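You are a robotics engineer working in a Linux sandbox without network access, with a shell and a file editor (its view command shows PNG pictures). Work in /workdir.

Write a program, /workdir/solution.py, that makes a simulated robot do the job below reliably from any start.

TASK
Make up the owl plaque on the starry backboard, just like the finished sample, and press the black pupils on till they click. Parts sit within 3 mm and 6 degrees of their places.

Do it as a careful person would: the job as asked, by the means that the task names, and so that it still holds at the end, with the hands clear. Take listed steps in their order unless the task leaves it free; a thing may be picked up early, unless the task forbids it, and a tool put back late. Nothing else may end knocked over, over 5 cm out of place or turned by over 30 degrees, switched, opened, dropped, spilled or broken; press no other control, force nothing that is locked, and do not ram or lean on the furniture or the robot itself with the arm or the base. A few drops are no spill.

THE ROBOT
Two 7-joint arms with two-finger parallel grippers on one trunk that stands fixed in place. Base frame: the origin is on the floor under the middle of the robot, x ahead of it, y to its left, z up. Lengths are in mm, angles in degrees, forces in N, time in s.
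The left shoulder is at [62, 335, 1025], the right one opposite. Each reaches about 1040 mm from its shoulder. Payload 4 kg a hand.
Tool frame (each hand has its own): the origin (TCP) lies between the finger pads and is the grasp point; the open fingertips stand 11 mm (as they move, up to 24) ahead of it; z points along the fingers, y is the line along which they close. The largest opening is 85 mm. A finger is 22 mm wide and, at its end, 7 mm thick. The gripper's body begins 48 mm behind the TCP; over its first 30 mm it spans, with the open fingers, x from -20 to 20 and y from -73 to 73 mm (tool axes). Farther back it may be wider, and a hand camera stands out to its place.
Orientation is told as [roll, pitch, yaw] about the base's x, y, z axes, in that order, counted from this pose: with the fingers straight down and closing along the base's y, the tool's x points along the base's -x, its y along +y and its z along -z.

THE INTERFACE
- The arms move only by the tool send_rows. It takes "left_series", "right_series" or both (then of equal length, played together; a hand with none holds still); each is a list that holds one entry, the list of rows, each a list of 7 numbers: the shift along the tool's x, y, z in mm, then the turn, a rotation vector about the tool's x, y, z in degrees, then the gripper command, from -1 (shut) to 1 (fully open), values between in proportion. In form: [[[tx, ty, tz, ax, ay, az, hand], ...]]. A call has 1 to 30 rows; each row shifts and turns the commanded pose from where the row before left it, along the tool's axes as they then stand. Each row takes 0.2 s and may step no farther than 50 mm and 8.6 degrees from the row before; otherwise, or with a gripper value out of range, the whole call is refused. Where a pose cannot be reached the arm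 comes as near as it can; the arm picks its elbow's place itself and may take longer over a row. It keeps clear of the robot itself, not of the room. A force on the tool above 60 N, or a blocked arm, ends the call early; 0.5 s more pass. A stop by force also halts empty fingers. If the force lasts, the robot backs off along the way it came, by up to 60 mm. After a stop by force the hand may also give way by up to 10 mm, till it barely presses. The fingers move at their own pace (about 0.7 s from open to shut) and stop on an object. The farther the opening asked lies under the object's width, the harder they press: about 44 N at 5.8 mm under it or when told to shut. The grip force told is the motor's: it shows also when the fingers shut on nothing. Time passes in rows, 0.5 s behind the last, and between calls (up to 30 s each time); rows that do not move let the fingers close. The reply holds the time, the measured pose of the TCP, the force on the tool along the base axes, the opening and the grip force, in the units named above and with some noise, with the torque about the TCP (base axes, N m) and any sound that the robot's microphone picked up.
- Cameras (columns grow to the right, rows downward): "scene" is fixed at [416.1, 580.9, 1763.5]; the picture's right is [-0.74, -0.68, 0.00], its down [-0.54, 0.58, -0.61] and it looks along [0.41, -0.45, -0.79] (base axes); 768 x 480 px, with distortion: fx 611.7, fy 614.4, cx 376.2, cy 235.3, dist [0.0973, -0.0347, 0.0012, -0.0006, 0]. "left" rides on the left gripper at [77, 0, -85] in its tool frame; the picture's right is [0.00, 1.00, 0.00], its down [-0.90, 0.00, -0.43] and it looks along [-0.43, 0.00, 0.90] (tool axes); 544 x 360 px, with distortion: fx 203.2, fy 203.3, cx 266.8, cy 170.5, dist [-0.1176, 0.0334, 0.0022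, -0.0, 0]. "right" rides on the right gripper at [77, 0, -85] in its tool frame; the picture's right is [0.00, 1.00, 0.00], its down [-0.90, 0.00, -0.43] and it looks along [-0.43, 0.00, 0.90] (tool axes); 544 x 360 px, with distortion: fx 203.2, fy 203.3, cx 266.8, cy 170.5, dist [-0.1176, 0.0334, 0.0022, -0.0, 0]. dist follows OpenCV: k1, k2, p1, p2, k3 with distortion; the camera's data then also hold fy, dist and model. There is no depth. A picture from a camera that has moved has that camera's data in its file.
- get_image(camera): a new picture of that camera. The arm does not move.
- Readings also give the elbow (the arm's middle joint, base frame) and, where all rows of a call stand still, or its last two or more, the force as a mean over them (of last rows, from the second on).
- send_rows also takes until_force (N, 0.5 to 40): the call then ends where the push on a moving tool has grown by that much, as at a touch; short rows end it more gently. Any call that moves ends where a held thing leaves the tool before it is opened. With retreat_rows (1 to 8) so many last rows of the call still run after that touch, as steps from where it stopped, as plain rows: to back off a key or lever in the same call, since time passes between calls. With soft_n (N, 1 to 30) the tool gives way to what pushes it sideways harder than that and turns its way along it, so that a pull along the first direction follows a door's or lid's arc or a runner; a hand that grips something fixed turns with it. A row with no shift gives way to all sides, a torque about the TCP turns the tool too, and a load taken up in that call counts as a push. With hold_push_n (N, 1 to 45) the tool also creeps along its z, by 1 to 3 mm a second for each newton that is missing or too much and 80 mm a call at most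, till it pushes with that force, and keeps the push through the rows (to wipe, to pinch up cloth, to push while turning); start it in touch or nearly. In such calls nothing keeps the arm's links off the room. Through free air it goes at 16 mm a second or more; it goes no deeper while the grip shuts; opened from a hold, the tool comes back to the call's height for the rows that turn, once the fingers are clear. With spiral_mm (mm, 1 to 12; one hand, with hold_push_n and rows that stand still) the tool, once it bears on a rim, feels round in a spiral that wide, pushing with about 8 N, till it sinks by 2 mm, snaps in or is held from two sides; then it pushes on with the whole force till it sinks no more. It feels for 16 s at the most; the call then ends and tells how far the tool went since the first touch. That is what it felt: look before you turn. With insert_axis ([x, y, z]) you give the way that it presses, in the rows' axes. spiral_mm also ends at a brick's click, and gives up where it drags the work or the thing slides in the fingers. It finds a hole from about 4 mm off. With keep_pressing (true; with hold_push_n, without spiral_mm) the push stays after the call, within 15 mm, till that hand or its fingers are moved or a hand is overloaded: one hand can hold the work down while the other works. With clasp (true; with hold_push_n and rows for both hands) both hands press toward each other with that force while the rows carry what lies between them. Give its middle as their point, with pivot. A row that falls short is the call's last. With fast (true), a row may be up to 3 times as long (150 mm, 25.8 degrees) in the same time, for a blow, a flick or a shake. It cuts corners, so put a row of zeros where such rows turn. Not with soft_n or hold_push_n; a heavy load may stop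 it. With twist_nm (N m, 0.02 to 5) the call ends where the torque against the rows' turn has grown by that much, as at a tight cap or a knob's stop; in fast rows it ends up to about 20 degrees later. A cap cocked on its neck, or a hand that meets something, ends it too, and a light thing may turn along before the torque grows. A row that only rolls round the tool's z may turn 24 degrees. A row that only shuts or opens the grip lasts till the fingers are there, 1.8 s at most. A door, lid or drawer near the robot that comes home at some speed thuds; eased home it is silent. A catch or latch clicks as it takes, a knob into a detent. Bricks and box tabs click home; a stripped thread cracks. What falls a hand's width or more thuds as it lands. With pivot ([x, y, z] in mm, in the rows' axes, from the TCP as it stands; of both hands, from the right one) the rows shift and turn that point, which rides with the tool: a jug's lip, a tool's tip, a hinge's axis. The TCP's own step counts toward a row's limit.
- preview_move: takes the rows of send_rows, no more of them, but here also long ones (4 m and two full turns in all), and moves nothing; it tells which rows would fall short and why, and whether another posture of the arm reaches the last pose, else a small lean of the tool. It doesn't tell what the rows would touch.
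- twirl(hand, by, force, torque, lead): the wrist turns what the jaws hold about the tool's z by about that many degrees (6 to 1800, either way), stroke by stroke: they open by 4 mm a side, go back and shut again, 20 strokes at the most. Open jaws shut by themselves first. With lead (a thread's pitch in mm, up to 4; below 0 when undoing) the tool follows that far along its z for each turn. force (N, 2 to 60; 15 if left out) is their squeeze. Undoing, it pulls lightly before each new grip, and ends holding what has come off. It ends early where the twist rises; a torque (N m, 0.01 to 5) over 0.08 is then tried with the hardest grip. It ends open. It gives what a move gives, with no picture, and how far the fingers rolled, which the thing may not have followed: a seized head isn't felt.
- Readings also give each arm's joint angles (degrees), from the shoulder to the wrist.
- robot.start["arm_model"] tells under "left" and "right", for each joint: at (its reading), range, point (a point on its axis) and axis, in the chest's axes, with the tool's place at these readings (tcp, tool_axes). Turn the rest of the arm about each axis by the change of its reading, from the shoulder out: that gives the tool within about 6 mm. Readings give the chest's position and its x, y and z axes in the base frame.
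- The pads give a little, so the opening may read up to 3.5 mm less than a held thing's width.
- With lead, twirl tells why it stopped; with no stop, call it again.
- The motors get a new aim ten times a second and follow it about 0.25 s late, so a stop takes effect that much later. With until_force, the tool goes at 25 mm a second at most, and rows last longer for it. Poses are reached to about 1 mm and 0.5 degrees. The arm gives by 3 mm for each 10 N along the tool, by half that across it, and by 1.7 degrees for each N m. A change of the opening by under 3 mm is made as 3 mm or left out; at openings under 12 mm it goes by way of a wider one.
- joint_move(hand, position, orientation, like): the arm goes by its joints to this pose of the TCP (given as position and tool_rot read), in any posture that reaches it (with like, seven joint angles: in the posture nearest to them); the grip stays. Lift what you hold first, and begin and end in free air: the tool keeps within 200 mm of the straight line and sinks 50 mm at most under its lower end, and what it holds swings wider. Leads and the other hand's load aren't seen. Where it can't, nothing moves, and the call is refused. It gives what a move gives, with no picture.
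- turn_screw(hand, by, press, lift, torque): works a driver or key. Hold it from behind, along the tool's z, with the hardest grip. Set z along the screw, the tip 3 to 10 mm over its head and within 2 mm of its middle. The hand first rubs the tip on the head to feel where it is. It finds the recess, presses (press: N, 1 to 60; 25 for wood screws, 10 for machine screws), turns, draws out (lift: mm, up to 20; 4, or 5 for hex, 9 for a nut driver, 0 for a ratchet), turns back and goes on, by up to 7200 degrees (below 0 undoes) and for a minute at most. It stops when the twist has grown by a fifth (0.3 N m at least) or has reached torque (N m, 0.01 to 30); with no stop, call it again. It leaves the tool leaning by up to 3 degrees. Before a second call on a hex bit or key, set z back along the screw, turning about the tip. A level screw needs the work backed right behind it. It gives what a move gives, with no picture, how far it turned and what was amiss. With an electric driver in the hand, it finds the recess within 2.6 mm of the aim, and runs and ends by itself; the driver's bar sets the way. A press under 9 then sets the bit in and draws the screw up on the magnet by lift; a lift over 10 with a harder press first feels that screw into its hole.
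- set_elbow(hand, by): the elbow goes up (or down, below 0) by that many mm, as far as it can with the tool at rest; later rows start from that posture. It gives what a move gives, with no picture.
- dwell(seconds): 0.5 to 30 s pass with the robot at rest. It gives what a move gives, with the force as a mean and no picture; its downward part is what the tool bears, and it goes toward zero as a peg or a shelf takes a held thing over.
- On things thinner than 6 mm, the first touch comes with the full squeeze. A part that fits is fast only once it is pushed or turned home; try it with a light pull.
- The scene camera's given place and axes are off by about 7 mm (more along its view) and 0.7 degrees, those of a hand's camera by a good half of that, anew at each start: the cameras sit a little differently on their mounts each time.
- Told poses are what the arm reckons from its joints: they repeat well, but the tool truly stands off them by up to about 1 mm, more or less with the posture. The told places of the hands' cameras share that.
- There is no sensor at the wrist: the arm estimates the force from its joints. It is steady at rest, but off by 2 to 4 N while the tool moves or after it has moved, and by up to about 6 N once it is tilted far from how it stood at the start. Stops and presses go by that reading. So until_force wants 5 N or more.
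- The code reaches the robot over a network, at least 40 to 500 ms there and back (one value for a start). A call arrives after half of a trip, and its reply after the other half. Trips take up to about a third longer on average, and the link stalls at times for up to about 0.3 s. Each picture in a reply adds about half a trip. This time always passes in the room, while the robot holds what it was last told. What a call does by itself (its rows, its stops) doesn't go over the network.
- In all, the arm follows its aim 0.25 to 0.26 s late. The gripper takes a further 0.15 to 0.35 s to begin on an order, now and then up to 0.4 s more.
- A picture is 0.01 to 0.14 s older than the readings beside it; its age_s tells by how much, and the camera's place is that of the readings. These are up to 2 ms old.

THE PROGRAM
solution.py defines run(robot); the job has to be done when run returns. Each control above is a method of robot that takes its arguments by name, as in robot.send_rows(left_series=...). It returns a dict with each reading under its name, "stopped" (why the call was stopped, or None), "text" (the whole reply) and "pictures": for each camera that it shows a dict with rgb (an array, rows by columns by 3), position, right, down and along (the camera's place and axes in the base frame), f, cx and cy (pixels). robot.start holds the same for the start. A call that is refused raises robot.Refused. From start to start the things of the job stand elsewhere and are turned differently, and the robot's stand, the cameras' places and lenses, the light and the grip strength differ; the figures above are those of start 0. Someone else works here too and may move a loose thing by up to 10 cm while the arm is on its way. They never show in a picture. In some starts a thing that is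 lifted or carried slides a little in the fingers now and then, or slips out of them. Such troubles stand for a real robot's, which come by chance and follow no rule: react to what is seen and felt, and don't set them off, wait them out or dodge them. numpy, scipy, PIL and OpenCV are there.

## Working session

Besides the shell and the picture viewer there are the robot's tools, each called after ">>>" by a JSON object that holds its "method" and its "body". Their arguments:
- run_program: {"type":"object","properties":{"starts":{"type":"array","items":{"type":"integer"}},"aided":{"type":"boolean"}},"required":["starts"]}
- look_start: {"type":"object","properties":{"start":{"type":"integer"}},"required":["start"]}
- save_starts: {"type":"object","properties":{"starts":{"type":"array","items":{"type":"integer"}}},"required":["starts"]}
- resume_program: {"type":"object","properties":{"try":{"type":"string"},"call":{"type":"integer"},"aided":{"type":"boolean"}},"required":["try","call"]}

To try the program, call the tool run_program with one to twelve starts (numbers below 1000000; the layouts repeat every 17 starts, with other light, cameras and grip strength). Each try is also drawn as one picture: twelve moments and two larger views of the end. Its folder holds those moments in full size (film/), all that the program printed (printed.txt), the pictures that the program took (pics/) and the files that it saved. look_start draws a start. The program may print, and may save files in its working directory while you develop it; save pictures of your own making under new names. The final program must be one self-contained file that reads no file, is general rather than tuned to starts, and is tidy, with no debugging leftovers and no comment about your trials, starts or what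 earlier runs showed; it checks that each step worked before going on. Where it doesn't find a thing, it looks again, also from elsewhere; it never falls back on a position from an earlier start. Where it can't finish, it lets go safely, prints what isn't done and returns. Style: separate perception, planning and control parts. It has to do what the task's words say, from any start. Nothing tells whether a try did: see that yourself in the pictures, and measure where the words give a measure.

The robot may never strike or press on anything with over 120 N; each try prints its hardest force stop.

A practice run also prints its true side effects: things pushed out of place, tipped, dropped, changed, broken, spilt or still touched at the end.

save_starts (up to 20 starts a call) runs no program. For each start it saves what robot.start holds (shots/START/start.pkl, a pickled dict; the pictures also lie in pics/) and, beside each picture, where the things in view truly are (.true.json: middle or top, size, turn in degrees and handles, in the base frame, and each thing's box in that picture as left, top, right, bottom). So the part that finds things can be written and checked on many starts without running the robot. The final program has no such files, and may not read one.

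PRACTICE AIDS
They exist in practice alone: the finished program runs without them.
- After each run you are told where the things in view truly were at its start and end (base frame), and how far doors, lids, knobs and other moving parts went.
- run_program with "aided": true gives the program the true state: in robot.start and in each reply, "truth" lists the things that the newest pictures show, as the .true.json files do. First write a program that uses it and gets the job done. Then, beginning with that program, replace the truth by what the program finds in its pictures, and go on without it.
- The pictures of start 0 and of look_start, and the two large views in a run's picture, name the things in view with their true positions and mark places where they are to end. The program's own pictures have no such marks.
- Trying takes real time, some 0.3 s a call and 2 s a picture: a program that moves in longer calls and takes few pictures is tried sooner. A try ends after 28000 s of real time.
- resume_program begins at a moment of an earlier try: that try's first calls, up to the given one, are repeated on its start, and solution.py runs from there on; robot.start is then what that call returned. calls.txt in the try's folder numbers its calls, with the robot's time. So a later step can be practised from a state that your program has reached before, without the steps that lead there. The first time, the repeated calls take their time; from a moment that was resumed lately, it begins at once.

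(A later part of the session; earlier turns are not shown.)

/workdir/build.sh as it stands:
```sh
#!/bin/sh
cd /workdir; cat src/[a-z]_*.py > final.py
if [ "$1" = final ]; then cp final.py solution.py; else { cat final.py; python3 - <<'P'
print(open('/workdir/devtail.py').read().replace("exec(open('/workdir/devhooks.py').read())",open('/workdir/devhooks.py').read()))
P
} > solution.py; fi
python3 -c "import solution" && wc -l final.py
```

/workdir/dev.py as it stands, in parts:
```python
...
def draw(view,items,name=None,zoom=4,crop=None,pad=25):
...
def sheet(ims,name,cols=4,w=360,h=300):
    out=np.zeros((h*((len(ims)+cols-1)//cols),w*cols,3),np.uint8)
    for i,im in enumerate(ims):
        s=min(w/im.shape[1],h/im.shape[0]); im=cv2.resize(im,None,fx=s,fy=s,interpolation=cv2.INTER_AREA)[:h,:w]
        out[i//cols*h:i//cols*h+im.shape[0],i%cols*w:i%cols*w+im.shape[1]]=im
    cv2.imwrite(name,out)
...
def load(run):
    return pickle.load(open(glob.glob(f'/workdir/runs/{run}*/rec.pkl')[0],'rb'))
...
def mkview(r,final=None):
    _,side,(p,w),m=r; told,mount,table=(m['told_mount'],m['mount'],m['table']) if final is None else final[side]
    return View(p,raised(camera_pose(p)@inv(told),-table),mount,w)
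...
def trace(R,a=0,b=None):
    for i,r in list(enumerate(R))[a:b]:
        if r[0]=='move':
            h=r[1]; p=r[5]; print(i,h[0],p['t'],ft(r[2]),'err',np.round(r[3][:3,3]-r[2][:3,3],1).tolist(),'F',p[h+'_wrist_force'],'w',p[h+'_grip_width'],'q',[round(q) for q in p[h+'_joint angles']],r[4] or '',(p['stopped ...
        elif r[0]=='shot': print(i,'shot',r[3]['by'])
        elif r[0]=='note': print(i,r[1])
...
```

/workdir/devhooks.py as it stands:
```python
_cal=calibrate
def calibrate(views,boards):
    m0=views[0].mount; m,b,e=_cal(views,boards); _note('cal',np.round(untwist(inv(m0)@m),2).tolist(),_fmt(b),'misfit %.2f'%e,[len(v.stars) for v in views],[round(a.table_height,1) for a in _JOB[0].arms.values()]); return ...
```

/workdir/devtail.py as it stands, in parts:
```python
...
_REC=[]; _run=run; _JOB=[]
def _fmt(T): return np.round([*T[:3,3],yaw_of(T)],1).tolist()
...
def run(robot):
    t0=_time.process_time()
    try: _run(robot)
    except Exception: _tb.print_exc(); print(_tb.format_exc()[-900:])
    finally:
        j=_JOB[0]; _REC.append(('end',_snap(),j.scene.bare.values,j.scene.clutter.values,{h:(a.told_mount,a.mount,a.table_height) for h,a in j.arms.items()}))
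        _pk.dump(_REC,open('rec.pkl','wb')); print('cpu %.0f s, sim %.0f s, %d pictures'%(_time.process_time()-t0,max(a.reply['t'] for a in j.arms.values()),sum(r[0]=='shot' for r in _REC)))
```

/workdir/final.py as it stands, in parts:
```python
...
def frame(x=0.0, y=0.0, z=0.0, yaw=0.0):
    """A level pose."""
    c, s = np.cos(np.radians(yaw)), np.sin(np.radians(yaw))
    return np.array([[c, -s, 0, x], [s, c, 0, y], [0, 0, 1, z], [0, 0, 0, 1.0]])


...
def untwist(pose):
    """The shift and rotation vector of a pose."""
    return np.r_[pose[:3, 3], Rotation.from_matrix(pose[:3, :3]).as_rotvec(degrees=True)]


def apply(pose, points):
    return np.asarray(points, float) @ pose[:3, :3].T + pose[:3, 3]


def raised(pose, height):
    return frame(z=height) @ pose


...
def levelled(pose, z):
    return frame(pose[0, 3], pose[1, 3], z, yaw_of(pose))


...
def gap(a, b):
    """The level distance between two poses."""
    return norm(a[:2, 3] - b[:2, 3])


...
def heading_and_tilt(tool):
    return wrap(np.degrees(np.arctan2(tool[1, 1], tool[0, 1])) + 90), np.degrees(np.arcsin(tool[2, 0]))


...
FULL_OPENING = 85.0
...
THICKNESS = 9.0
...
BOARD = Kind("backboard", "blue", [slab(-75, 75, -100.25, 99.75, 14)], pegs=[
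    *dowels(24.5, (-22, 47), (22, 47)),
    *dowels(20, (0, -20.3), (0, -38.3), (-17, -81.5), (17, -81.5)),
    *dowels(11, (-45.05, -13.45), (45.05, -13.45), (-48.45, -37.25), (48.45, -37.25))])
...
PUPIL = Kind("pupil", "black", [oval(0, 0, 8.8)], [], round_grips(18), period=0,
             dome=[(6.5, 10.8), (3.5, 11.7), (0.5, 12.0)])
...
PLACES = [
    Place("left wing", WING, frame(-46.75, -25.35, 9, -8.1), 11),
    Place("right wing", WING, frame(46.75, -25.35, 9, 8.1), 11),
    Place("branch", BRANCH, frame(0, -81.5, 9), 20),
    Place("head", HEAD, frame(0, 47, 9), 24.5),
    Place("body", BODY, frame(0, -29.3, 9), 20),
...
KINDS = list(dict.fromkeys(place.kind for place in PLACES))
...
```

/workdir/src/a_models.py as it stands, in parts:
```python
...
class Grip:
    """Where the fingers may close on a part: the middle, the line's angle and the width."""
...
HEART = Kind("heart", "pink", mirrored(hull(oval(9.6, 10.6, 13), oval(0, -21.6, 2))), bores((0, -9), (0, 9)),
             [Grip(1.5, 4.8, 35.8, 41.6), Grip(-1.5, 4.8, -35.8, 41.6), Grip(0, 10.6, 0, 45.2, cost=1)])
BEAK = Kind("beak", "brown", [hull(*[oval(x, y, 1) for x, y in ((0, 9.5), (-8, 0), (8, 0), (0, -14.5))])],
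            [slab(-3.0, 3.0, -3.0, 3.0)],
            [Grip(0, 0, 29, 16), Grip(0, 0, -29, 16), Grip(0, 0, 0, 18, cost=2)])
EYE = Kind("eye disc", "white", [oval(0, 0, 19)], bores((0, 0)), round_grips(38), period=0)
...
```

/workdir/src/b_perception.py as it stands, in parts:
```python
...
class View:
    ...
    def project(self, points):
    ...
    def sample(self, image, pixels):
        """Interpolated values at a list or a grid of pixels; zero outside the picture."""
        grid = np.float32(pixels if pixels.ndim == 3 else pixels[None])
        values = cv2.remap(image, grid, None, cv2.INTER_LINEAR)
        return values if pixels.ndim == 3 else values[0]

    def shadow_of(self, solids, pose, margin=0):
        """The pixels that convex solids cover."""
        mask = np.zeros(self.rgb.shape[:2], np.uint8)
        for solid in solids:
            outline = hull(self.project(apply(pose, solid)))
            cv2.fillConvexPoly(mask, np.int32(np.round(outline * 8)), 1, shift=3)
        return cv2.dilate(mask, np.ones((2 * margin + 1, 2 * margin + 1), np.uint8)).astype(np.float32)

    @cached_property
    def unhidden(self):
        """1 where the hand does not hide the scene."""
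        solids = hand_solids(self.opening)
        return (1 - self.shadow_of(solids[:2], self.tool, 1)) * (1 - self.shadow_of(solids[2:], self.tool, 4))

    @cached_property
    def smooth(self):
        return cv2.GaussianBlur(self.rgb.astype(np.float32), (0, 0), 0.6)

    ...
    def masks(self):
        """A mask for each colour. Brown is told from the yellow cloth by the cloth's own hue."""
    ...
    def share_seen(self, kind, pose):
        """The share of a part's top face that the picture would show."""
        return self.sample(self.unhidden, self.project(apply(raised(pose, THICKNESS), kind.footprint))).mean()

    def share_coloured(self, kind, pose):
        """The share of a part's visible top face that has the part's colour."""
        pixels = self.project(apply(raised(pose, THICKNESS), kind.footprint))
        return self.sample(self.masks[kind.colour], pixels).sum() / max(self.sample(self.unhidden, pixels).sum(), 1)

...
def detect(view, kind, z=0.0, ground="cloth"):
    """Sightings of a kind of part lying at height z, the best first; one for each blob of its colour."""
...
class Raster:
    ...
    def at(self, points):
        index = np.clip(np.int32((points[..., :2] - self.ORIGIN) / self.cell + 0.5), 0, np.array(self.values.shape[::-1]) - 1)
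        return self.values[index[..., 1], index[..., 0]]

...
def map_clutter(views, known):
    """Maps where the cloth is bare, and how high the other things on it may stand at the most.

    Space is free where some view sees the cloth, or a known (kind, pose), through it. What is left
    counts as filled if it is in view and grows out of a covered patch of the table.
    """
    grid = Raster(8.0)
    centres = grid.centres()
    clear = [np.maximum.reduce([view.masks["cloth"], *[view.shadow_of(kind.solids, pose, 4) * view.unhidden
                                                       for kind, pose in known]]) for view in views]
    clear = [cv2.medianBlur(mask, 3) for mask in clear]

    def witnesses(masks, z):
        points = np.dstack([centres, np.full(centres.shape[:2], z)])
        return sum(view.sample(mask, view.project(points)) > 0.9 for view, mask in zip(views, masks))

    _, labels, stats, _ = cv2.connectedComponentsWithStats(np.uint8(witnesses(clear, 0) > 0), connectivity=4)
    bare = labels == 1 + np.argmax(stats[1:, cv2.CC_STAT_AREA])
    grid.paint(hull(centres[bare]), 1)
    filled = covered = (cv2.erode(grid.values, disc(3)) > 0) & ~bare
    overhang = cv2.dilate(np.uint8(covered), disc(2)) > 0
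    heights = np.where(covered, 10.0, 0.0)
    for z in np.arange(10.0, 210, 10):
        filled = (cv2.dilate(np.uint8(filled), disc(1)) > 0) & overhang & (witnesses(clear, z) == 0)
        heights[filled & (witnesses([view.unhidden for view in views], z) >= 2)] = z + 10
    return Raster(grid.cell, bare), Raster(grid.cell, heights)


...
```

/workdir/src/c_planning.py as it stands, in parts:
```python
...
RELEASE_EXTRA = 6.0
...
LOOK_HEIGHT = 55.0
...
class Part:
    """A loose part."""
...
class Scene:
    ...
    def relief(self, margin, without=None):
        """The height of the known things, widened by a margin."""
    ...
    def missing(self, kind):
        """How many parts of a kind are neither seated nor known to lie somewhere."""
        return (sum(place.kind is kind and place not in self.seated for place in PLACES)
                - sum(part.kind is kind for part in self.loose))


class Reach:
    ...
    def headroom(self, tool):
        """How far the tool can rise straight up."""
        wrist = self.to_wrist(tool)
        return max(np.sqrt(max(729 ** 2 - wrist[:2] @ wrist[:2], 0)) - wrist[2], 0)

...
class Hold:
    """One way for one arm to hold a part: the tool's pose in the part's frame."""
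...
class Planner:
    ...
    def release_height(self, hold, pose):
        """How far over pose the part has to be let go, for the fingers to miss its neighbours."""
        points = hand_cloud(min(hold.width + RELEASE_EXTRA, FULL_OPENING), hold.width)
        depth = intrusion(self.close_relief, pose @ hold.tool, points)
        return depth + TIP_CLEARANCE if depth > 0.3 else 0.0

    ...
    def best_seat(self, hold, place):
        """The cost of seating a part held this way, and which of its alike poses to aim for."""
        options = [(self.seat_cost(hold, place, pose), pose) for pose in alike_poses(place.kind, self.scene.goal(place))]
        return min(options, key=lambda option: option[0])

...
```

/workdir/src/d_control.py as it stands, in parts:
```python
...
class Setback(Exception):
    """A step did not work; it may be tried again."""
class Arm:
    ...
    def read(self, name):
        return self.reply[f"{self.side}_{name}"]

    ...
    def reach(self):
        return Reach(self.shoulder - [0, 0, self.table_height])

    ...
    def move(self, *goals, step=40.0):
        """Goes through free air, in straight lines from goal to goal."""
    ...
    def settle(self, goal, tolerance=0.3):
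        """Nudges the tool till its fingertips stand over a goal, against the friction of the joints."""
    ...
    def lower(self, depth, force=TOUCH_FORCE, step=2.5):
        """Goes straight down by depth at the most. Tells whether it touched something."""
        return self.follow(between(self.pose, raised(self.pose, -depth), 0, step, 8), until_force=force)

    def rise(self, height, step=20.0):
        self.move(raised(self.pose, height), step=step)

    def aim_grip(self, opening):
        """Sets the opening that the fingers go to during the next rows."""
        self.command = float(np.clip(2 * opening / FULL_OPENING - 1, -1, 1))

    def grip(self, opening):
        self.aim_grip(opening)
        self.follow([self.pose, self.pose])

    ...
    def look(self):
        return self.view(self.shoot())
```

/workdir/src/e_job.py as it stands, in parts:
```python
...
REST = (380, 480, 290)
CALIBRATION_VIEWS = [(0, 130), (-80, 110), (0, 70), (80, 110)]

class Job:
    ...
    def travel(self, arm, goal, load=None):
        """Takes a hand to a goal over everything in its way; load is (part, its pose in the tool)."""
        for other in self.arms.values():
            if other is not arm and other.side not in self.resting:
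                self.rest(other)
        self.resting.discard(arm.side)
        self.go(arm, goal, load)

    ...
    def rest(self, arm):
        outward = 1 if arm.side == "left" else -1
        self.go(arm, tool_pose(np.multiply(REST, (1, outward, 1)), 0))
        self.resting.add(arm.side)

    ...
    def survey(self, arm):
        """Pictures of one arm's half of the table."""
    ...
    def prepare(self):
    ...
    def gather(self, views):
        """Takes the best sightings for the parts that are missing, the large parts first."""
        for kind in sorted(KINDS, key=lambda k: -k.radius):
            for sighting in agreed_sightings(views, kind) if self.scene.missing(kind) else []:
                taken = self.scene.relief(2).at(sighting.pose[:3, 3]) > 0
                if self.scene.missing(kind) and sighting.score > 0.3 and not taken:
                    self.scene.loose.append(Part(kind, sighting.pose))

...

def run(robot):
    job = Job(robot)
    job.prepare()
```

View /workdir/v/a.png

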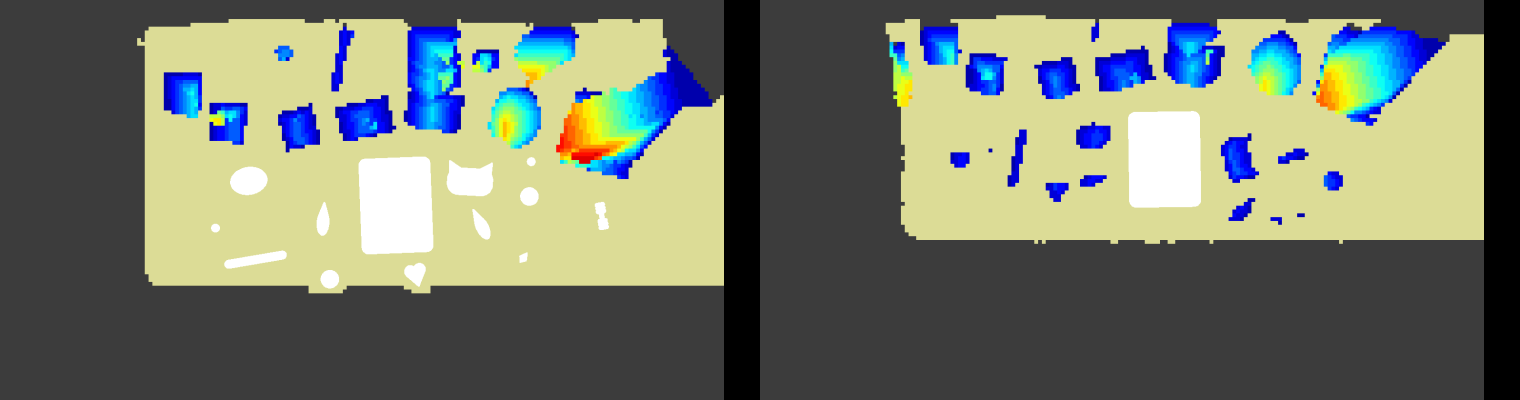

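```bash
cd /workdir; sed -i 's/heights\[filled & (witnesses(\[view.unhidden for view in views\], z) >= 2)\]/heights[filled \& (witnesses([view.unhidden for view in views], z) > 0)]/' src/b_perception.py
python3 - <<'E'
s=open('src/e_job.py').read()
a=s.index("\n\ndef run(robot)")
s=s[:a]+'''
    # ---- Keeping up with the table ----

    def notice(self, view, wanted=None):
        """Updates the loose parts in a close view. The wanted part is given up unless it is seen."""
        scene = self.scene
        for kind in sorted(KINDS, key=lambda k: -k.radius):
            shown = [part for part in scene.loose if part.kind is kind and (
                part is wanted or view.share_seen(kind, part.pose) > 0.9 and gap(part.pose, view.camera) < 200)]
            if not shown and not scene.missing(kind):
                continue
            sightings = [s for s in detect(view, kind) if s.score > SURE_SCORE]
            for part in shown:
                near = [s for s in sightings if gap(s.pose, part.pose) < 15]
                if near:
                    part.pose = levelled(near[0].pose, 0)
                elif part is wanted or view.share_of("cloth", kind, part.pose) > 0.4:
                    scene.loose.remove(part)
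            for sighting in sightings:
                if scene.missing(kind) and scene.relief(2).at(sighting.pose[:3, 3]) == 0:
                    scene.loose.append(Part(kind, levelled(sighting.pose, 0)))

    def track_board(self, view, hidden):
        """The backboard as this view shows it, with what stands on it masked out."""
        for place, pose in self.scene.seated.items():
            hidden = np.maximum(hidden, view.shadow_of(place.kind.solids, self.scene.board @ pose, 2))
        sighting = fit(view, BOARD, self.scene.board, BOARD_SPREAD, hidden=hidden)
        if sighting.score < 0.6:
            raise Setback("the backboard is not where it was")
        self.scene.board = sighting.pose

    # ---- Taking a part ----

    def plan(self, place, current=None):
        """The best transfer of any loose part of the right kind, staying with the current one if it will do."""
        options = []
        for part in self.scene.loose:
            def favoured(hold, part=part):
                kept = current is not None and current.part is part and self.hovers(self.arms[hold.side], part, hold)
                return (0 if kept else 0.7) + (0.3 if hold.side in self.resting else 0)

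            if part.kind is place.kind:
                options.append(self.planner(part).transfer(place, favoured))
        if not any(options):
            raise Setback(f"no way to take the {place.name}")
        return min(filter(None, options), key=lambda transfer: transfer.cost)

    @staticmethod
    def hovers(arm, part, hold):
        """Whether a hand hangs over a part, about ready for a hold."""
        step = untwist(inv(arm.pose) @ raised(part.pose @ hold.tool, LOOK_HEIGHT))
        return norm(step[:3]) < 20 and norm(step[3:]) < 7

    def approach(self, place):
        """Plans, goes over the part and looks, till the plan holds for what is seen there."""
        transfer = None
        for _ in range(5):
            if not any(part.kind is place.kind for part in self.scene.loose):
                self.search(place.kind)
            earlier, transfer = transfer, self.plan(place, transfer)
            arm = self.arms[transfer.hold.side]
            if earlier is not None and earlier.part is transfer.part and self.hovers(arm, transfer.part, transfer.hold):
                return arm, transfer
            arm.aim_grip(FULL_OPENING)
            self.travel(arm, raised(transfer.part.pose @ transfer.hold.tool, LOOK_HEIGHT))
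            self.notice(arm.look(), transfer.part)
        raise Setback(f"the {place.name} was not found where it seemed to be")

    def search(self, kind):
        """Surveys the table again for a kind of part."""
        views = []
        for arm in self.arms.values():
            views += [arm.view(shot) for _, shot in self.survey(arm)]
        self.gather(views)
        if not any(part.kind is kind for part in self.scene.loose):
            raise Setback(f"no {kind.name} is in sight")

    def pick(self, arm, transfer):
        """Grips the part and gives its pose in the tool's frame."""
        part, hold = transfer.part, transfer.hold
        tool = part.pose @ hold.tool
        arm.aim_grip(transfer.opening)
        arm.move(raised(tool, 18), step=10)
        arm.settle(raised(tool, 18), tolerance=0.6)
        touched = arm.lower(arm.pose[2, 3] - tool[2, 3], step=3)
        height = arm.pose[2, 3] - tool[2, 3]
        if touched and height > 2:
            raise Setback(f"the fingers met something over the {part.kind.name}")
        if abs(height) > 0.6:
            arm.move(tool)
        arm.grip(0)
        if not -5 < arm.opening - hold.width < 2.5:
            raise Setback(f"the grip on the {part.kind.name} is {arm.opening:.0f} mm wide")
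        view = arm.look()
        jaws = frame(*view.tool[:2, 3], 0, heading_and_tilt(view.tool)[0])
        off_centre = (inv(jaws) @ part.pose @ hold.tool)[1, 3]
        centred = jaws @ frame(y=-off_centre) @ inv(jaws) @ part.pose
        sighting = fit(view, part.kind, centred, GRIPPED_SPREAD, axes=jaws, reaches=(4, 2.5, 1.5, 1.5))
        if sighting.score < 0.45:
            raise Setback(f"the {part.kind.name} does not sit in the fingers as planned")
        return inv(view.tool) @ sighting.pose

    # ---- Putting a part down ----

    def carry(self, arm, part, held, pose):
        """Takes a held part to a pose, and makes sure that it is still in the fingers."""
        width = arm.opening
        self.travel(arm, pose @ inv(held), (part, held))
        if arm.opening < width - 2.5:
            raise Setback(f"the {part.kind.name} slipped out")

    def let_go(self, arm):
        """Opens a little, and leaves straight upward."""
        arm.grip(min(arm.opening + 1 + RELEASE_EXTRA, FULL_OPENING))
        arm.rise(20, step=7)
        arm.aim_grip(FULL_OPENING)
        arm.rise(min(LOOK_HEIGHT - 20, arm.reach.headroom(arm.pose)), step=10)

    def set_down(self, arm, part, held, pose):
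        self.carry(arm, part, held, raised(pose, 14))
        arm.lower(17)
        part.pose = levelled(arm.pose @ held, 0)
        self.let_go(arm)

    def seat(self, arm, part, held, place):
        """Lines a held part up over its pegs by one picture of both, and lowers it on to them."""
        planner = self.planner(part)
        hold = Hold(arm.side, arm.opening, inv(held), 0)
        cost, goal = planner.best_seat(hold, place)
        if cost == np.inf:
            raise Setback(f"the {place.name} cannot be seated as it is held")
        turn = inv(self.scene.goal(place)) @ goal
        release = planner.release_height(hold, goal)
        self.carry(arm, part, held, raised(goal, place.peg_length + 5))
        view = arm.look()
        sighting = fit(view, part.kind, view.tool @ held, HELD_SPREAD, axes=view.tool @ frame(z=held[2, 3]),
                       reaches=(4, 2.5, 1.5, 1.5))
        self.track_board(view, view.shadow_of(part.kind.solids, sighting.pose, 2))
        held = inv(view.tool) @ sighting.pose
        goal = self.scene.goal(place) @ turn
        arm.settle(raised(goal, place.peg_length + 2.5) @ inv(held))

        def height():
            return (inv(goal) @ arm.pose @ held)[2, 3]

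        touched = arm.lower(height() - release + (0 if release else 3.5), step=2)
        if part.kind is PUPIL:
            arm.lower(14, force=25, step=1)
        if height() > release + 3:
            raise Setback(f"the {place.name} stopped {height():.1f} mm short")
        self.let_go(arm)
        self.scene.loose.remove(part)
        self.scene.seated[place] = inv(self.scene.board) @ goal

    def verify(self, arm, place):
        view = arm.look()
        self.track_board(view, 0)
        sighting = fit(view, place.kind, self.scene.board @ self.scene.seated[place], SEATED_SPREAD)
        self.scene.seated[place] = inv(self.scene.board) @ sighting.pose

    def fill(self, place):
        for _ in range(3):
            arm, transfer = self.approach(place)
            held = self.pick(arm, transfer)
            if transfer.stopover is None:
                self.seat(arm, transfer.part, held, place)
                self.verify(arm, place)
                return
            self.set_down(arm, transfer.part, held, transfer.stopover)


def run(robot):
    job = Job(robot)
    job.prepare()
    for place in PLACES:
        job.fill(place)
    for arm in job.arms.values():
        job.rest(arm)
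'''
s=s.replace('''CALIBRATION_VIEWS =''','''SURE_SCORE = 0.45
BOARD_SPREAD = (3, 3, 0.6, 0.15, 0.15, 1.5)
GRIPPED_SPREAD = (1.5, 0.7, 0.4, 0.2, 0.2, 4)
HELD_SPREAD = (0.5, 0.2, 0.3, 0.3, 0.6, 0.5)
SEATED_SPREAD = (0.4, 0.4, 4, 1.5, 1.5, 2)
CALIBRATION_VIEWS =''')
open('src/e_job.py','w').write(s)
s=open('src/b_perception.py').read()
a=s.index("    def share_coloured"); b=s.index("    @cached_property\n    def stars")
s=s[:a]+'''    def share_of(self, colour, kind, pose):
        """The share of a part's top face, as far as the picture would show it, that has a colour."""
        pixels = self.project(apply(raised(pose, THICKNESS), kind.footprint))
        return self.sample(self.masks[colour], pixels).sum() / max(self.sample(self.unhidden, pixels).sum(), 1)

'''+s[b:]
open('src/b_perception.py','w').write(s)
E
cat >> devhooks.py <<'E'
_fit=fit
def fit(view,kind,start,*a,**k):
    s=_fit(view,kind,start,*a,**k)
    import sys; by=sys._getframe(1).f_code.co_name
    if by!='detect':
        ax=k.get('axes'); ax=start if ax is None else ax
        _REC.append(('fit',by,kind.name,start,s.pose,s.score,a,{q:w for q,w in k.items() if q!='hidden'}))
        _REC.append(('note','  fit %s %s %.2f d=%s'%(by,kind.name,s.score,np.round(untwist(inv(ax)@s.pose@inv(start)@ax),2).tolist())))
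    return s
def _wrap(cls,name,f):
    g=getattr(cls,name)
    def w(self,*a,**k):
        try: r=g(self,*a,**k)
        except Setback as e:
            if not getattr(e,'noted',0): e.noted=1; _REC.append(('note','SETBACK in %s: %s'%(name,e)))
            raise
        f(self,r,*a); return r
    setattr(cls,name,w)
_wrap(Job,'plan',lambda j,t,place,*a:_REC.append(('note','PLAN %s %s at %s w%.0f head/tilt %s cost %.1f stop %s'%(place.name,t.hold.side,_fmt(t.part.pose),t.hold.width,np.round(heading_and_tilt(t.part.pose@t.hold.tool)).tolist(),t.cost,None if t.stopover is None else _fmt(t.stopover)))))
_wrap(Job,'verify',lambda j,r,arm,place:_REC.append(('note','SEATED %s %s'%(place.name,np.round(untwist(inv(place.pose)@j.scene.seated[place]),1).tolist()) if place in j.scene.seated else 'NOT SEATED '+place.name)))
for _n in('pick','seat','approach','set_down'): _wrap(Job,_n,lambda *a:None)
E
./build.sh
```

```text
1431 final.py
```

>>> {"method": "run_program", "body": {"starts": [2], "aided": true}}

```text
start 2: the program ran to its end; ended at 381 s after 176 calls; force stops 0; side effects: owl heart is still touched; picture: runs/009_start2/film.png
truly, at the start (base frame, mm): starry backboard middle [516.0, -22.0, 777.0], turned -89.0 degrees; wooden branch middle [579.0, 277.0, 764.0], turned 3.0 degrees; wooden owl body middle [567.0, 198.0, 764.0], turned 87.0 degrees; wooden owl head middle [555.0, -181.0, 770.0], turned 97.0 degrees; wooden owl wing middle [506.0, 108.0, 764.0], turned 95.0 degrees; wooden owl wing middle [465.0, -262.0, 764.0], turned -19.0 degrees; wooden owl feet middle [482.0, -463.0, 764.0], turned -129.0 degrees; wooden heart middle [462.0, 360.0, 764.0], turned 44.0 degrees; wooden owl beak middle [457.0, -164.0, 764.0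], turned 155.0 degrees; wooden eye disc middle [611.0, 388.0, 764.0], turned -144.0 degrees; wooden eye disc middle [579.0, -385.0, 764.0], turned 159.0 degrees; pupil button middle [476.0, 253.0, 766.0], turned -24.0 degrees; pupil button middle [641.0, -253.0, 766.0], turned -139.0 degrees; weighing bowl middle [735.0, -270.0, 783.0], turned -90.0 degrees; finished owl sample middle [735.0, -463.0, 856.0], turned -110.0 degrees; cream gift card middle [735.0, 40.0, 760.0], turned -76.0 degrees
truly, at the end (base frame, mm): starry backboard middle [517.0, -23.0, 777.0], turned -88.0 degrees; wooden branch middle [436.0, -26.0, 773.0], turned -89.0 degrees; wooden owl body middle [488.0, -24.0, 773.0], turned 92.0 degrees; wooden owl head middle [565.0, -21.0, 779.0], turned -89.0 degrees; wooden owl wing middle [490.0, -71.0, 773.0], turned -81.0 degrees; wooden owl wing middle [488.0, 23.0, 773.0], turned -96.0 degrees; wooden owl feet middle [436.0, -25.0, 782.0], turned -89.0 degrees; wooden heart middle [488.0, -24.0, 791.0], turned -88.0 degrees; wooden owl beak middle [457.0, -164.0, 764.0], turned 155.0 degrees; wooden eye disc middle [611.0, 388.0, 764.0], turned -144.0 degrees; wooden eye disc middle [579.0, -385.0, 764.0], turned 159.0 degrees; pupil button middle [476.0, 253.0, 766.0], turned -24.0 degrees; pupil button middle [641.0, -253.0, 766.0], turned -139.0 degrees; cream gift card middle [735.0, 40.0, 760.0], turned -76.0 degrees; blue gift card middle [755.0, -105.0, 760.0], turned -99.0 degrees; bag of carded green buttons middle [742.0, 185.0, 765.0], turned -76.0 degrees
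cal [3.52, 4.43, -11.14, -0.01, -0.05, -0.03] [515.7, -22.6, 0.0, -88.6] misfit 0.14 [32, 32, 34, 37] [760.0, np.float64(758.8)]
cal [-0.87, 4.53, -2.74, -0.3, -0.06, -0.02] [515.7, -23.1, 0.0, -88.6] misfit 0.17 [34, 37, 31, 33] [np.float64(759.7), np.float64(758.8)]
Traceback (most recent call last):
  File "solution.py", line 1487, in run
    try: _run(robot)
         ~~~~^^^^^^^
  File "solution.py", line 1429, in run
    job.fill(place)
    ~~~~~~~~^^^^^^^
  File "solution.py", line 1419, in fill
    self.seat(arm, transfer.part, held, place)
    ~~~~~~~~~^^^^^^^^^^^^^^^^^^^^^^^^^^^^^^^^^
  File "solution.py", line 1475, in w
    try: r=g(self,*a,**k)
           ~^^^^^^^^^^^^^
  File "solution.py", line 1403, in seat
    raise Setback(f"the {place.name} stopped {height():.1f} mm short")
<run_path>.Setback: the heart stopped 8.7 mm short
Traceback (most recent call last):
  File "solution.py", line 1487, in run
    try: _run(robot)
         ~~~~^^^^^^^
  File "solution.py", line 1429, in run
    job.fill(place)
    ~~~~~~~~^^^^^^^
  File "solution.py", line 1419, in fill
    self.seat(arm, transfer.part, held, place)
    ~~~~~~~~~^^^^^^^^^^^^^^^^^^^^^^^^^^^^^^^^^
  File "solution.py", line 1475, in w
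    try: r=g(self,*a,**k)
           ~^^^^^^^^^^^^^
  File "solution.py", line 1403, in seat
    raise Setback(f"the {place.name} stopped {height():.1f} mm short")
<run_path>.Setback: the heart stopped 8.7 mm short

cpu 23 s, sim 381 s, 49 pictures
```

```bash
cd /workdir; cat >> dev.py <<'E'
def notes(R,a=0,b=None,pat=''):
    import re
    for i,r in list(enumerate(R))[a:b]:
        if r[0]=='note' and re.search(pat,r[1]): print(i,r[1])
def fitims(R,pat='',a=0,b=None,zoom=4):
    import re
    K={k.name:k for k in KINDS+[BOARD]}; out=[]; shot=None
    for i,r in list(enumerate(R))[:b]:
        if r[0]=='shot': shot=r
        if r[0]=='fit' and i>=a and re.search(pat,r[1]+' '+r[2]):
            im=draw(mkview(shot),[(K[r[2]],r[4])],zoom=zoom,pad=14); cv2.putText(im,'%d %s %.2f'%(i,r[1],r[5]),(4,int(im.shape[1]/14)),0,im.shape[1]/420,(255,255,255),2); out.append(im)
    return out
E
python3 - <<'E'
from dev import *
R=load('009'); notes(R,50); trace(R,-24)
ims=fitims(R,'pick|seat'); sheet(ims,'v/a.png',5,310,260)
E
```

```text
59 cal [-0.87, 4.53, -2.74, -0.3, -0.06, -0.02] [515.7, -23.1, 0.0, -88.6] misfit 0.17 [34, 37, 31, 33] [np.float64(759.7), np.float64(758.8)]
60 PLAN left wing right at [466.0, -258.2, 0.0, -19.1] w26 head/tilt [71.0, 0.0] cost 1.1 stop None
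64 PLAN left wing right at [465.8, -258.7, 0.0, -19.4] w26 head/tilt [71.0, 0.0] cost 0.1 stop None
71   fit pick wing 0.96 d=[-0.38, -0.49, 0.32, 0.0, 0.1, 0.16]
75   fit seat wing 0.93 d=[-0.04, 0.02, -0.06, 0.0, -0.46, -0.0]
77   fit track_board backboard 0.94 d=[-0.33, 0.04, 0.11, -0.03, -0.06, -0.03]
87   fit track_board backboard 0.95 d=[-0.29, 0.82, -0.09, 0.06, -0.01, -0.21]
89   fit verify wing 0.96 d=[-0.01, 0.18, -0.92, -1.28, -0.12, 0.44]
90 SEATED left wing [-0.0, 0.2, -0.9, -1.3, -0.1, 0.4]
91 PLAN right wing left at [503.4, 107.5, 0.0, 95.0] w26 head/tilt [5.0, 0.0] cost 1.7 stop None
95 PLAN right wing left at [502.8, 106.8, 0.0, 95.1] w26 head/tilt [5.0, 0.0] cost 0.7 stop None
101   fit pick wing 1.00 d=[0.38, 0.19, 0.29, -0.0, 0.06, -0.27]
105   fit seat wing 0.98 d=[-0.01, -0.01, -0.09, 0.0, -0.19, 0.01]
107   fit track_board backboard 0.92 d=[0.39, -0.22, 0.1, -0.2, 0.01, 0.05]
115   fit track_board backboard 0.96 d=[-0.11, -0.16, -0.16, -0.08, 0.04, 0.03]
117   fit verify wing 0.99 d=[0.27, -0.1, 1.19, 0.02, 0.53, -0.43]
118 SEATED right wing [0.3, -0.1, 1.2, 0.0, 0.5, -0.4]
119 PLAN branch left at [579.5, 276.3, 0.0, 2.6] w18 head/tilt [3.0, 0.0] cost 0.7 stop None
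122 PLAN branch left at [579.5, 275.6, 0.0, 2.7] w18 head/tilt [3.0, 0.0] cost 0.0 stop None
129   fit pick branch 1.00 d=[-0.55, 0.19, 0.01, -0.01, -0.02, -0.53]
133   fit seat branch 1.00 d=[0.1, -0.02, -0.07, -0.01, 0.15, -0.11]
135   fit track_board backboard 0.92 d=[-0.09, 0.07, 0.04, 0.23, -0.1, 0.0]
149   fit track_board backboard 0.97 d=[0.36, -0.03, -0.06, 0.02, -0.04, 0.1]
151   fit verify branch 0.91 d=[0.44, 0.25, -0.25, -0.57, 0.38, -0.24]
152 SEATED branch [0.4, 0.2, -0.3, -0.6, 0.4, -0.2]
153 PLAN head right at [557.5, -181.5, 0.0, 97.0] w57 head/tilt [-83.0, 0.0] cost 1.3 stop None
157 PLAN head right at [555.6, -180.2, 0.0, 97.2] w57 head/tilt [-83.0, 0.0] cost 0.3 stop None
163   fit pick head 1.00 d=[-0.13, -0.37, 0.41, 0.02, 0.05, -0.07]
167   fit seat head 0.96 d=[0.08, 0.0, -0.12, -0.02, -0.02, 0.03]
169   fit track_board backboard 0.90 d=[-0.28, -0.21, 0.18, -0.02, 0.0, -0.03]
178   fit track_board backboard 0.94 d=[-0.23, 0.35, -0.14, -0.01, 0.05, 0.11]
180   fit verify head 0.91 d=[-0.25, -0.12, 0.21, 0.19, -0.08, -0.48]
181 SEATED head [-0.3, -0.1, 0.2, 0.2, -0.1, -0.5]
182 PLAN body left at [566.8, 197.7, 0.0, 87.5] w58 head/tilt [-2.0, 0.0] cost 3.5 stop None
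186 PLAN body left at [567.0, 197.6, 0.0, 87.2] w58 head/tilt [-3.0, 0.0] cost 2.5 stop None
192   fit pick body 0.95 d=[0.37, 0.37, 0.2, -0.01, 0.04, 0.23]
196   fit seat body 0.88 d=[0.08, -0.02, -0.12, 0.01, 0.06, 0.06]
198   fit track_board backboard 1.00 d=[0.61, -0.26, 0.45, 0.12, 0.02, 0.01]
207   fit track_board backboard 0.93 d=[0.06, 0.29, -0.36, -0.01, -0.02, -0.01]
209   fit verify body 0.88 d=[-0.5, -0.18, 0.27, -0.13, -1.19, 0.51]
210 SEATED body [0.5, 0.2, 0.3, -1.9, 0.2, -179.5]
211 PLAN feet right at [482.8, -463.8, 0.0, 50.5] w57 head/tilt [-40.0, 0.0] cost 1.0 stop None
215 PLAN feet right at [481.9, -463.2, 0.0, 50.6] w57 head/tilt [-39.0, 0.0] cost 0.0 stop None
221   fit pick feet 0.99 d=[-0.79, -0.33, 0.34, -0.01, 0.01, -0.46]
225   fit seat feet 0.96 d=[0.03, 0.02, -0.14, -0.02, -0.09, 0.08]
227   fit track_board backboard 1.00 d=[-0.54, -0.05, -0.26, -0.08, -0.02, 0.0]
241   fit track_board backboard 1.00 d=[-0.03, 0.43, 0.27, -0.04, 0.08, 0.03]
243   fit verify feet 0.95 d=[0.59, -0.39, -0.29, -0.06, 0.32, 0.18]
244 SEATED feet [-0.6, 0.4, -0.3, 0.5, 0.1, -179.8]
245 PLAN heart left at [461.9, 359.4, 0.0, 43.8] w42 head/tilt [98.0, 0.0] cost 1.4 stop None
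249 PLAN heart left at [461.9, 358.8, 0.0, 44.0] w42 head/tilt [98.0, 0.0] cost 0.5 stop None
255   fit pick heart 0.98 d=[-1.25, -2.16, 0.12, 0.01, 0.01, -3.34]
259   fit seat heart 0.95 d=[-0.02, 0.0, -0.0, -0.06, 0.02, 0.07]
261   fit track_board backboard 0.96 d=[0.72, -0.42, 0.12, 0.05, -0.03, -0.02]
264 SETBACK in seat: the heart stopped 8.7 mm short
243   fit verify feet 0.95 d=[0.59, -0.39, -0.29, -0.06, 0.32, 0.18]
244 SEATED feet [-0.6, 0.4, -0.3, 0.5, 0.1, -179.8]
245 PLAN heart left at [461.9, 359.4, 0.0, 43.8] w42 head/tilt [98.0, 0.0] cost 1.4 stop None
246 r 360.4 [380.0, -480.0, 290.0, 0.0, 0.0] err [2.2, -0.1, -0.4] F [-1.8, -0.3, 0.0] w 84.7 q [-34, 8, -10, 98, 1, 75, 24]   
247 l 364.8 [457.5, 361.8, 78.9, 98.0, 0.0] err [-0.1, 0.3, 0.7] F [-0.4, 2.3, -0.5] w 85.1 q [14, 30, 27, 113, -21, 41, -73]   
248 shot ['look', 'approach', 'w']
249 PLAN heart left at [461.9, 358.8, 0.0, 44.0] w42 head/tilt [98.0, 0.0] cost 0.5 stop None
250 l 367.2 [457.4, 361.2, 41.9, 98.2, 0.0] err [-0.2, 0.1, 0.2] F [-0.3, 0.8, -0.2] w 58.3 q [12, 34, 24, 115, -24, 35, -70]   
251 l 369.4 [457.2, 361.3, 23.9, 98.1, 0.0] err [1.4, -0.2, -0.0] F [0.6, 1.4, 0.7] w 58.3 q [11, 37, 22, 116, -26, 32, -69] {'until_force': 6.0}  
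252 l 371.4 [458.6, 361.1, 23.8, 98.1, 0.0] err [-0.1, 0.0, 0.1] F [0.5, 1.3, 0.6] w 40.5 q [11, 37, 22, 116, -26, 32, -69]   
253 shot ['look', 'pick', 'w']
255   fit pick heart 0.98 d=[-1.25, -2.16, 0.12, 0.01, 0.01, -3.34]
256 l 377.4 [493.6, -20.0, 58.0, -31.3, 0.0] err [0.1, -0.3, -1.3] F [-1.0, 0.8, 0.3] w 40.5 q [35, 47, -8, 80, 7, 54, -12]   
257 shot ['look', 'seat', 'w']
259   fit seat heart 0.95 d=[-0.02, 0.0, -0.0, -0.06, 0.02, 0.07]
261   fit track_board backboard 0.96 d=[0.72, -0.42, 0.12, 0.05, -0.03, -0.02]
262 l 379.2 [493.2, -20.7, 55.6, -31.2, 0.1] err [-0.3, 0.0, 0.7] F [-0.2, 1.5, -0.2] w 40.5 q [34, 47, -8, 80, 6, 53, -12]   
263 l 381.1 [492.9, -20.7, 38.6, -31.2, 0.2] err [0.6, 0.4, 12.2] F [0.0, 0.5, -0.3] w 40.5 q [34, 47, -8, 81, 7, 52, -12] {'until_force': 6.0} stopped in row 5 (left hand): the force on the tool changed by as much 
264 SETBACK in seat: the heart stopped 8.7 mm short
```

View /workdir/v/a.png

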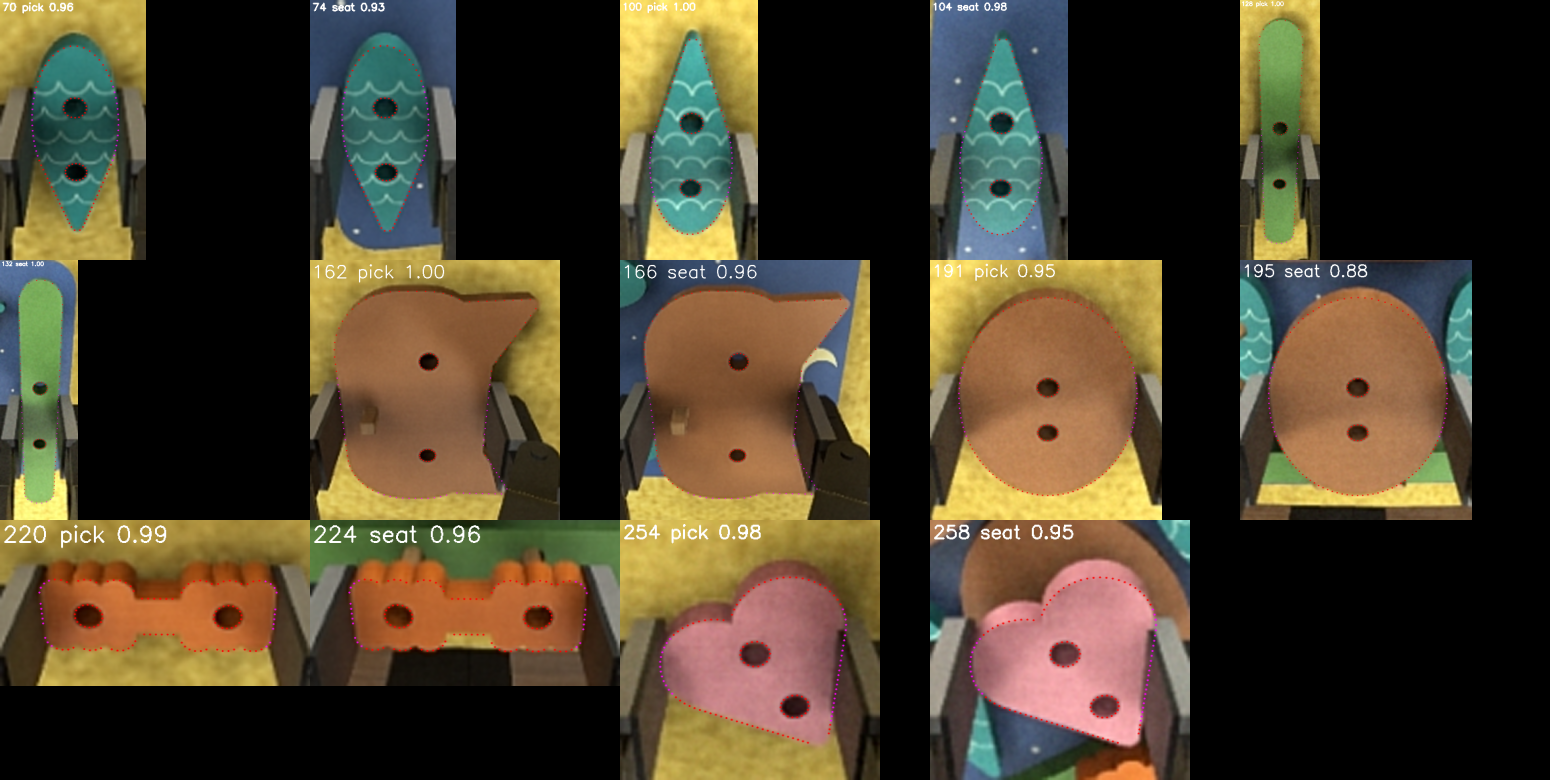

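```bash
cd /workdir; python3 - <<'E'
s=open('src/a_models.py').read()
s=s.replace("[Grip(1.5, 4.8, 35.8, 41.6), Grip(-1.5, 4.8, -35.8, 41.6),","[Grip(3.3, 6.1, 35.7, 41.6), Grip(-3.3, 6.1, -35.7, 41.6),")
s=s.replace("[Grip(0, 0, 29, 16), Grip(0, 0, -29, 16),","[Grip(1.9, -3.4, 28.9, 16), Grip(-1.9, -3.4, -28.9, 16),")
open('src/a_models.py','w').write(s)
s=open('src/e_job.py').read()
s=s.replace('''        touched = arm.lower(height() - release + (0 if release else 3.5), step=2)
        if part.kind is PUPIL:
            arm.lower(14, force=25, step=1)
''','''        for force in (6, 12, 18, 25, 32):
            arm.lower(height() - release + (0 if release else 1.5 + force / 3), force, step=2)
            print(place.name, force, round(height(), 1), arm.reply["text"][-200:] if part.kind is PUPIL else "")
            if part.kind is not PUPIL and (height() < release + 1.2 or height() > place.peg_length - 0.7):
                break
''')
open('src/e_job.py','w').write(s)
E
sed -i 's/    except Exception: _tb.print_exc(); print(_tb.format_exc()\[-900:\])/    except Exception: print(_tb.format_exc()[-500:])/' devtail.py; ./build.sh
```

```text
1433 final.py
```

>>> {"method": "run_program", "body": {"starts": [2], "aided": true}}

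```text
start 2: the program ran to its end; ended at 395 s after 184 calls; force stops 0; side effects: owl beak is still touched; picture: runs/010_start2/film.png
truly, at the start (base frame, mm): starry backboard middle [516.0, -22.0, 777.0], turned -89.0 degrees; wooden branch middle [579.0, 277.0, 764.0], turned 3.0 degrees; wooden owl body middle [567.0, 198.0, 764.0], turned 87.0 degrees; wooden owl head middle [555.0, -181.0, 770.0], turned 97.0 degrees; wooden owl wing middle [506.0, 108.0, 764.0], turned 95.0 degrees; wooden owl wing middle [465.0, -262.0, 764.0], turned -19.0 degrees; wooden owl feet middle [482.0, -463.0, 764.0], turned -129.0 degrees; wooden heart middle [462.0, 360.0, 764.0], turned 44.0 degrees; wooden owl beak middle [457.0, -164.0, 764.0], turned 155.0 degrees; wooden eye disc middle [611.0, 388.0, 764.0], turned -144.0 degrees; wooden eye disc middle [579.0, -385.0, 764.0], turned 159.0 degrees; pupil button middle [476.0, 253.0, 766.0], turned -24.0 degrees; pupil button middle [641.0, -253.0, 766.0], turned -139.0 degrees; weighing bowl middle [735.0, -270.0, 783.0], turned -90.0 degrees; finished owl sample middle [735.0, -463.0, 856.0], turned -110.0 degrees; cream gift card middle [735.0, 40.0, 760.0], turned -76.0 degrees
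truly, at the end (base frame, mm): starry backboard middle [516.0, -23.0, 777.0], turned -88.0 degrees; wooden branch middle [435.0, -26.0, 773.0], turned -88.0 degrees; wooden owl body middle [487.0, -25.0, 773.0], turned 91.0 degrees; wooden owl head middle [564.0, -22.0, 779.0], turned -88.0 degrees; wooden owl wing middle [490.0, -71.0, 773.0], turned -81.0 degrees; wooden owl wing middle [487.0, 23.0, 773.0], turned -96.0 degrees; wooden owl feet middle [435.0, -25.0, 782.0], turned -88.0 degrees; wooden heart middle [487.0, -25.0, 782.0], turned -88.0 degrees; wooden owl beak middle [537.0, -23.0, 794.0], turned -88.0 degrees; wooden eye disc middle [611.0, 388.0, 764.0], turned -144.0 degrees; wooden eye disc middle [579.0, -385.0, 764.0], turned 159.0 degrees; pupil button middle [476.0, 253.0, 766.0], turned -24.0 degrees; pupil button middle [641.0, -253.0, 766.0], turned -139.0 degrees; cream gift card middle [735.0, 40.0, 760.0], turned -76.0 degrees; blue gift card middle [755.0, -105.0, 760.0], turned -99.0 degrees; bag of carded green buttons middle [742.0, 185.0, 765.0], turned -76.0 degrees
cal [3.62, 4.02, -11.36, -0.11, -0.09, -0.05] [515.8, -22.5, 0.0, -88.6] misfit 0.19 [33, 33, 33, 36] [760.0, np.float64(758.9)]
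cal [-0.89, 4.37, -2.76, -0.33, -0.05, -0.01] [515.8, -23.3, 0.0, -88.6] misfit 0.18 [33, 37, 31, 32] [np.float64(759.8), np.float64(758.9)]
left wing 6 -0.3 
right wing 6 0.2 
branch 6 0.3 
head 6 0.3 
body 6 9.4 
feet 6 0.1 
heart 6 9.0 
heart 12 -0.1 
beak 6 10.8 
run(robot)
         ~~~~^^^^^^^
  File "solution.py", line 1431, in run
    job.fill(place)
    ~~~~~~~~^^^^^^^
  File "solution.py", line 1421, in fill
    self.seat(arm, transfer.part, held, place)
    ~~~~~~~~~^^^^^^^^^^^^^^^^^^^^^^^^^^^^^^^^^
  File "solution.py", line 1477, in w
    try: r=g(self,*a,**k)
           ~^^^^^^^^^^^^^
  File "solution.py", line 1405, in seat
    raise Setback(f"the {place.name} stopped {height():.1f} mm short")
<run_path>.Setback: the beak stopped 10.8 mm short

cpu 20 s, sim 395 s, 53 pictures
```

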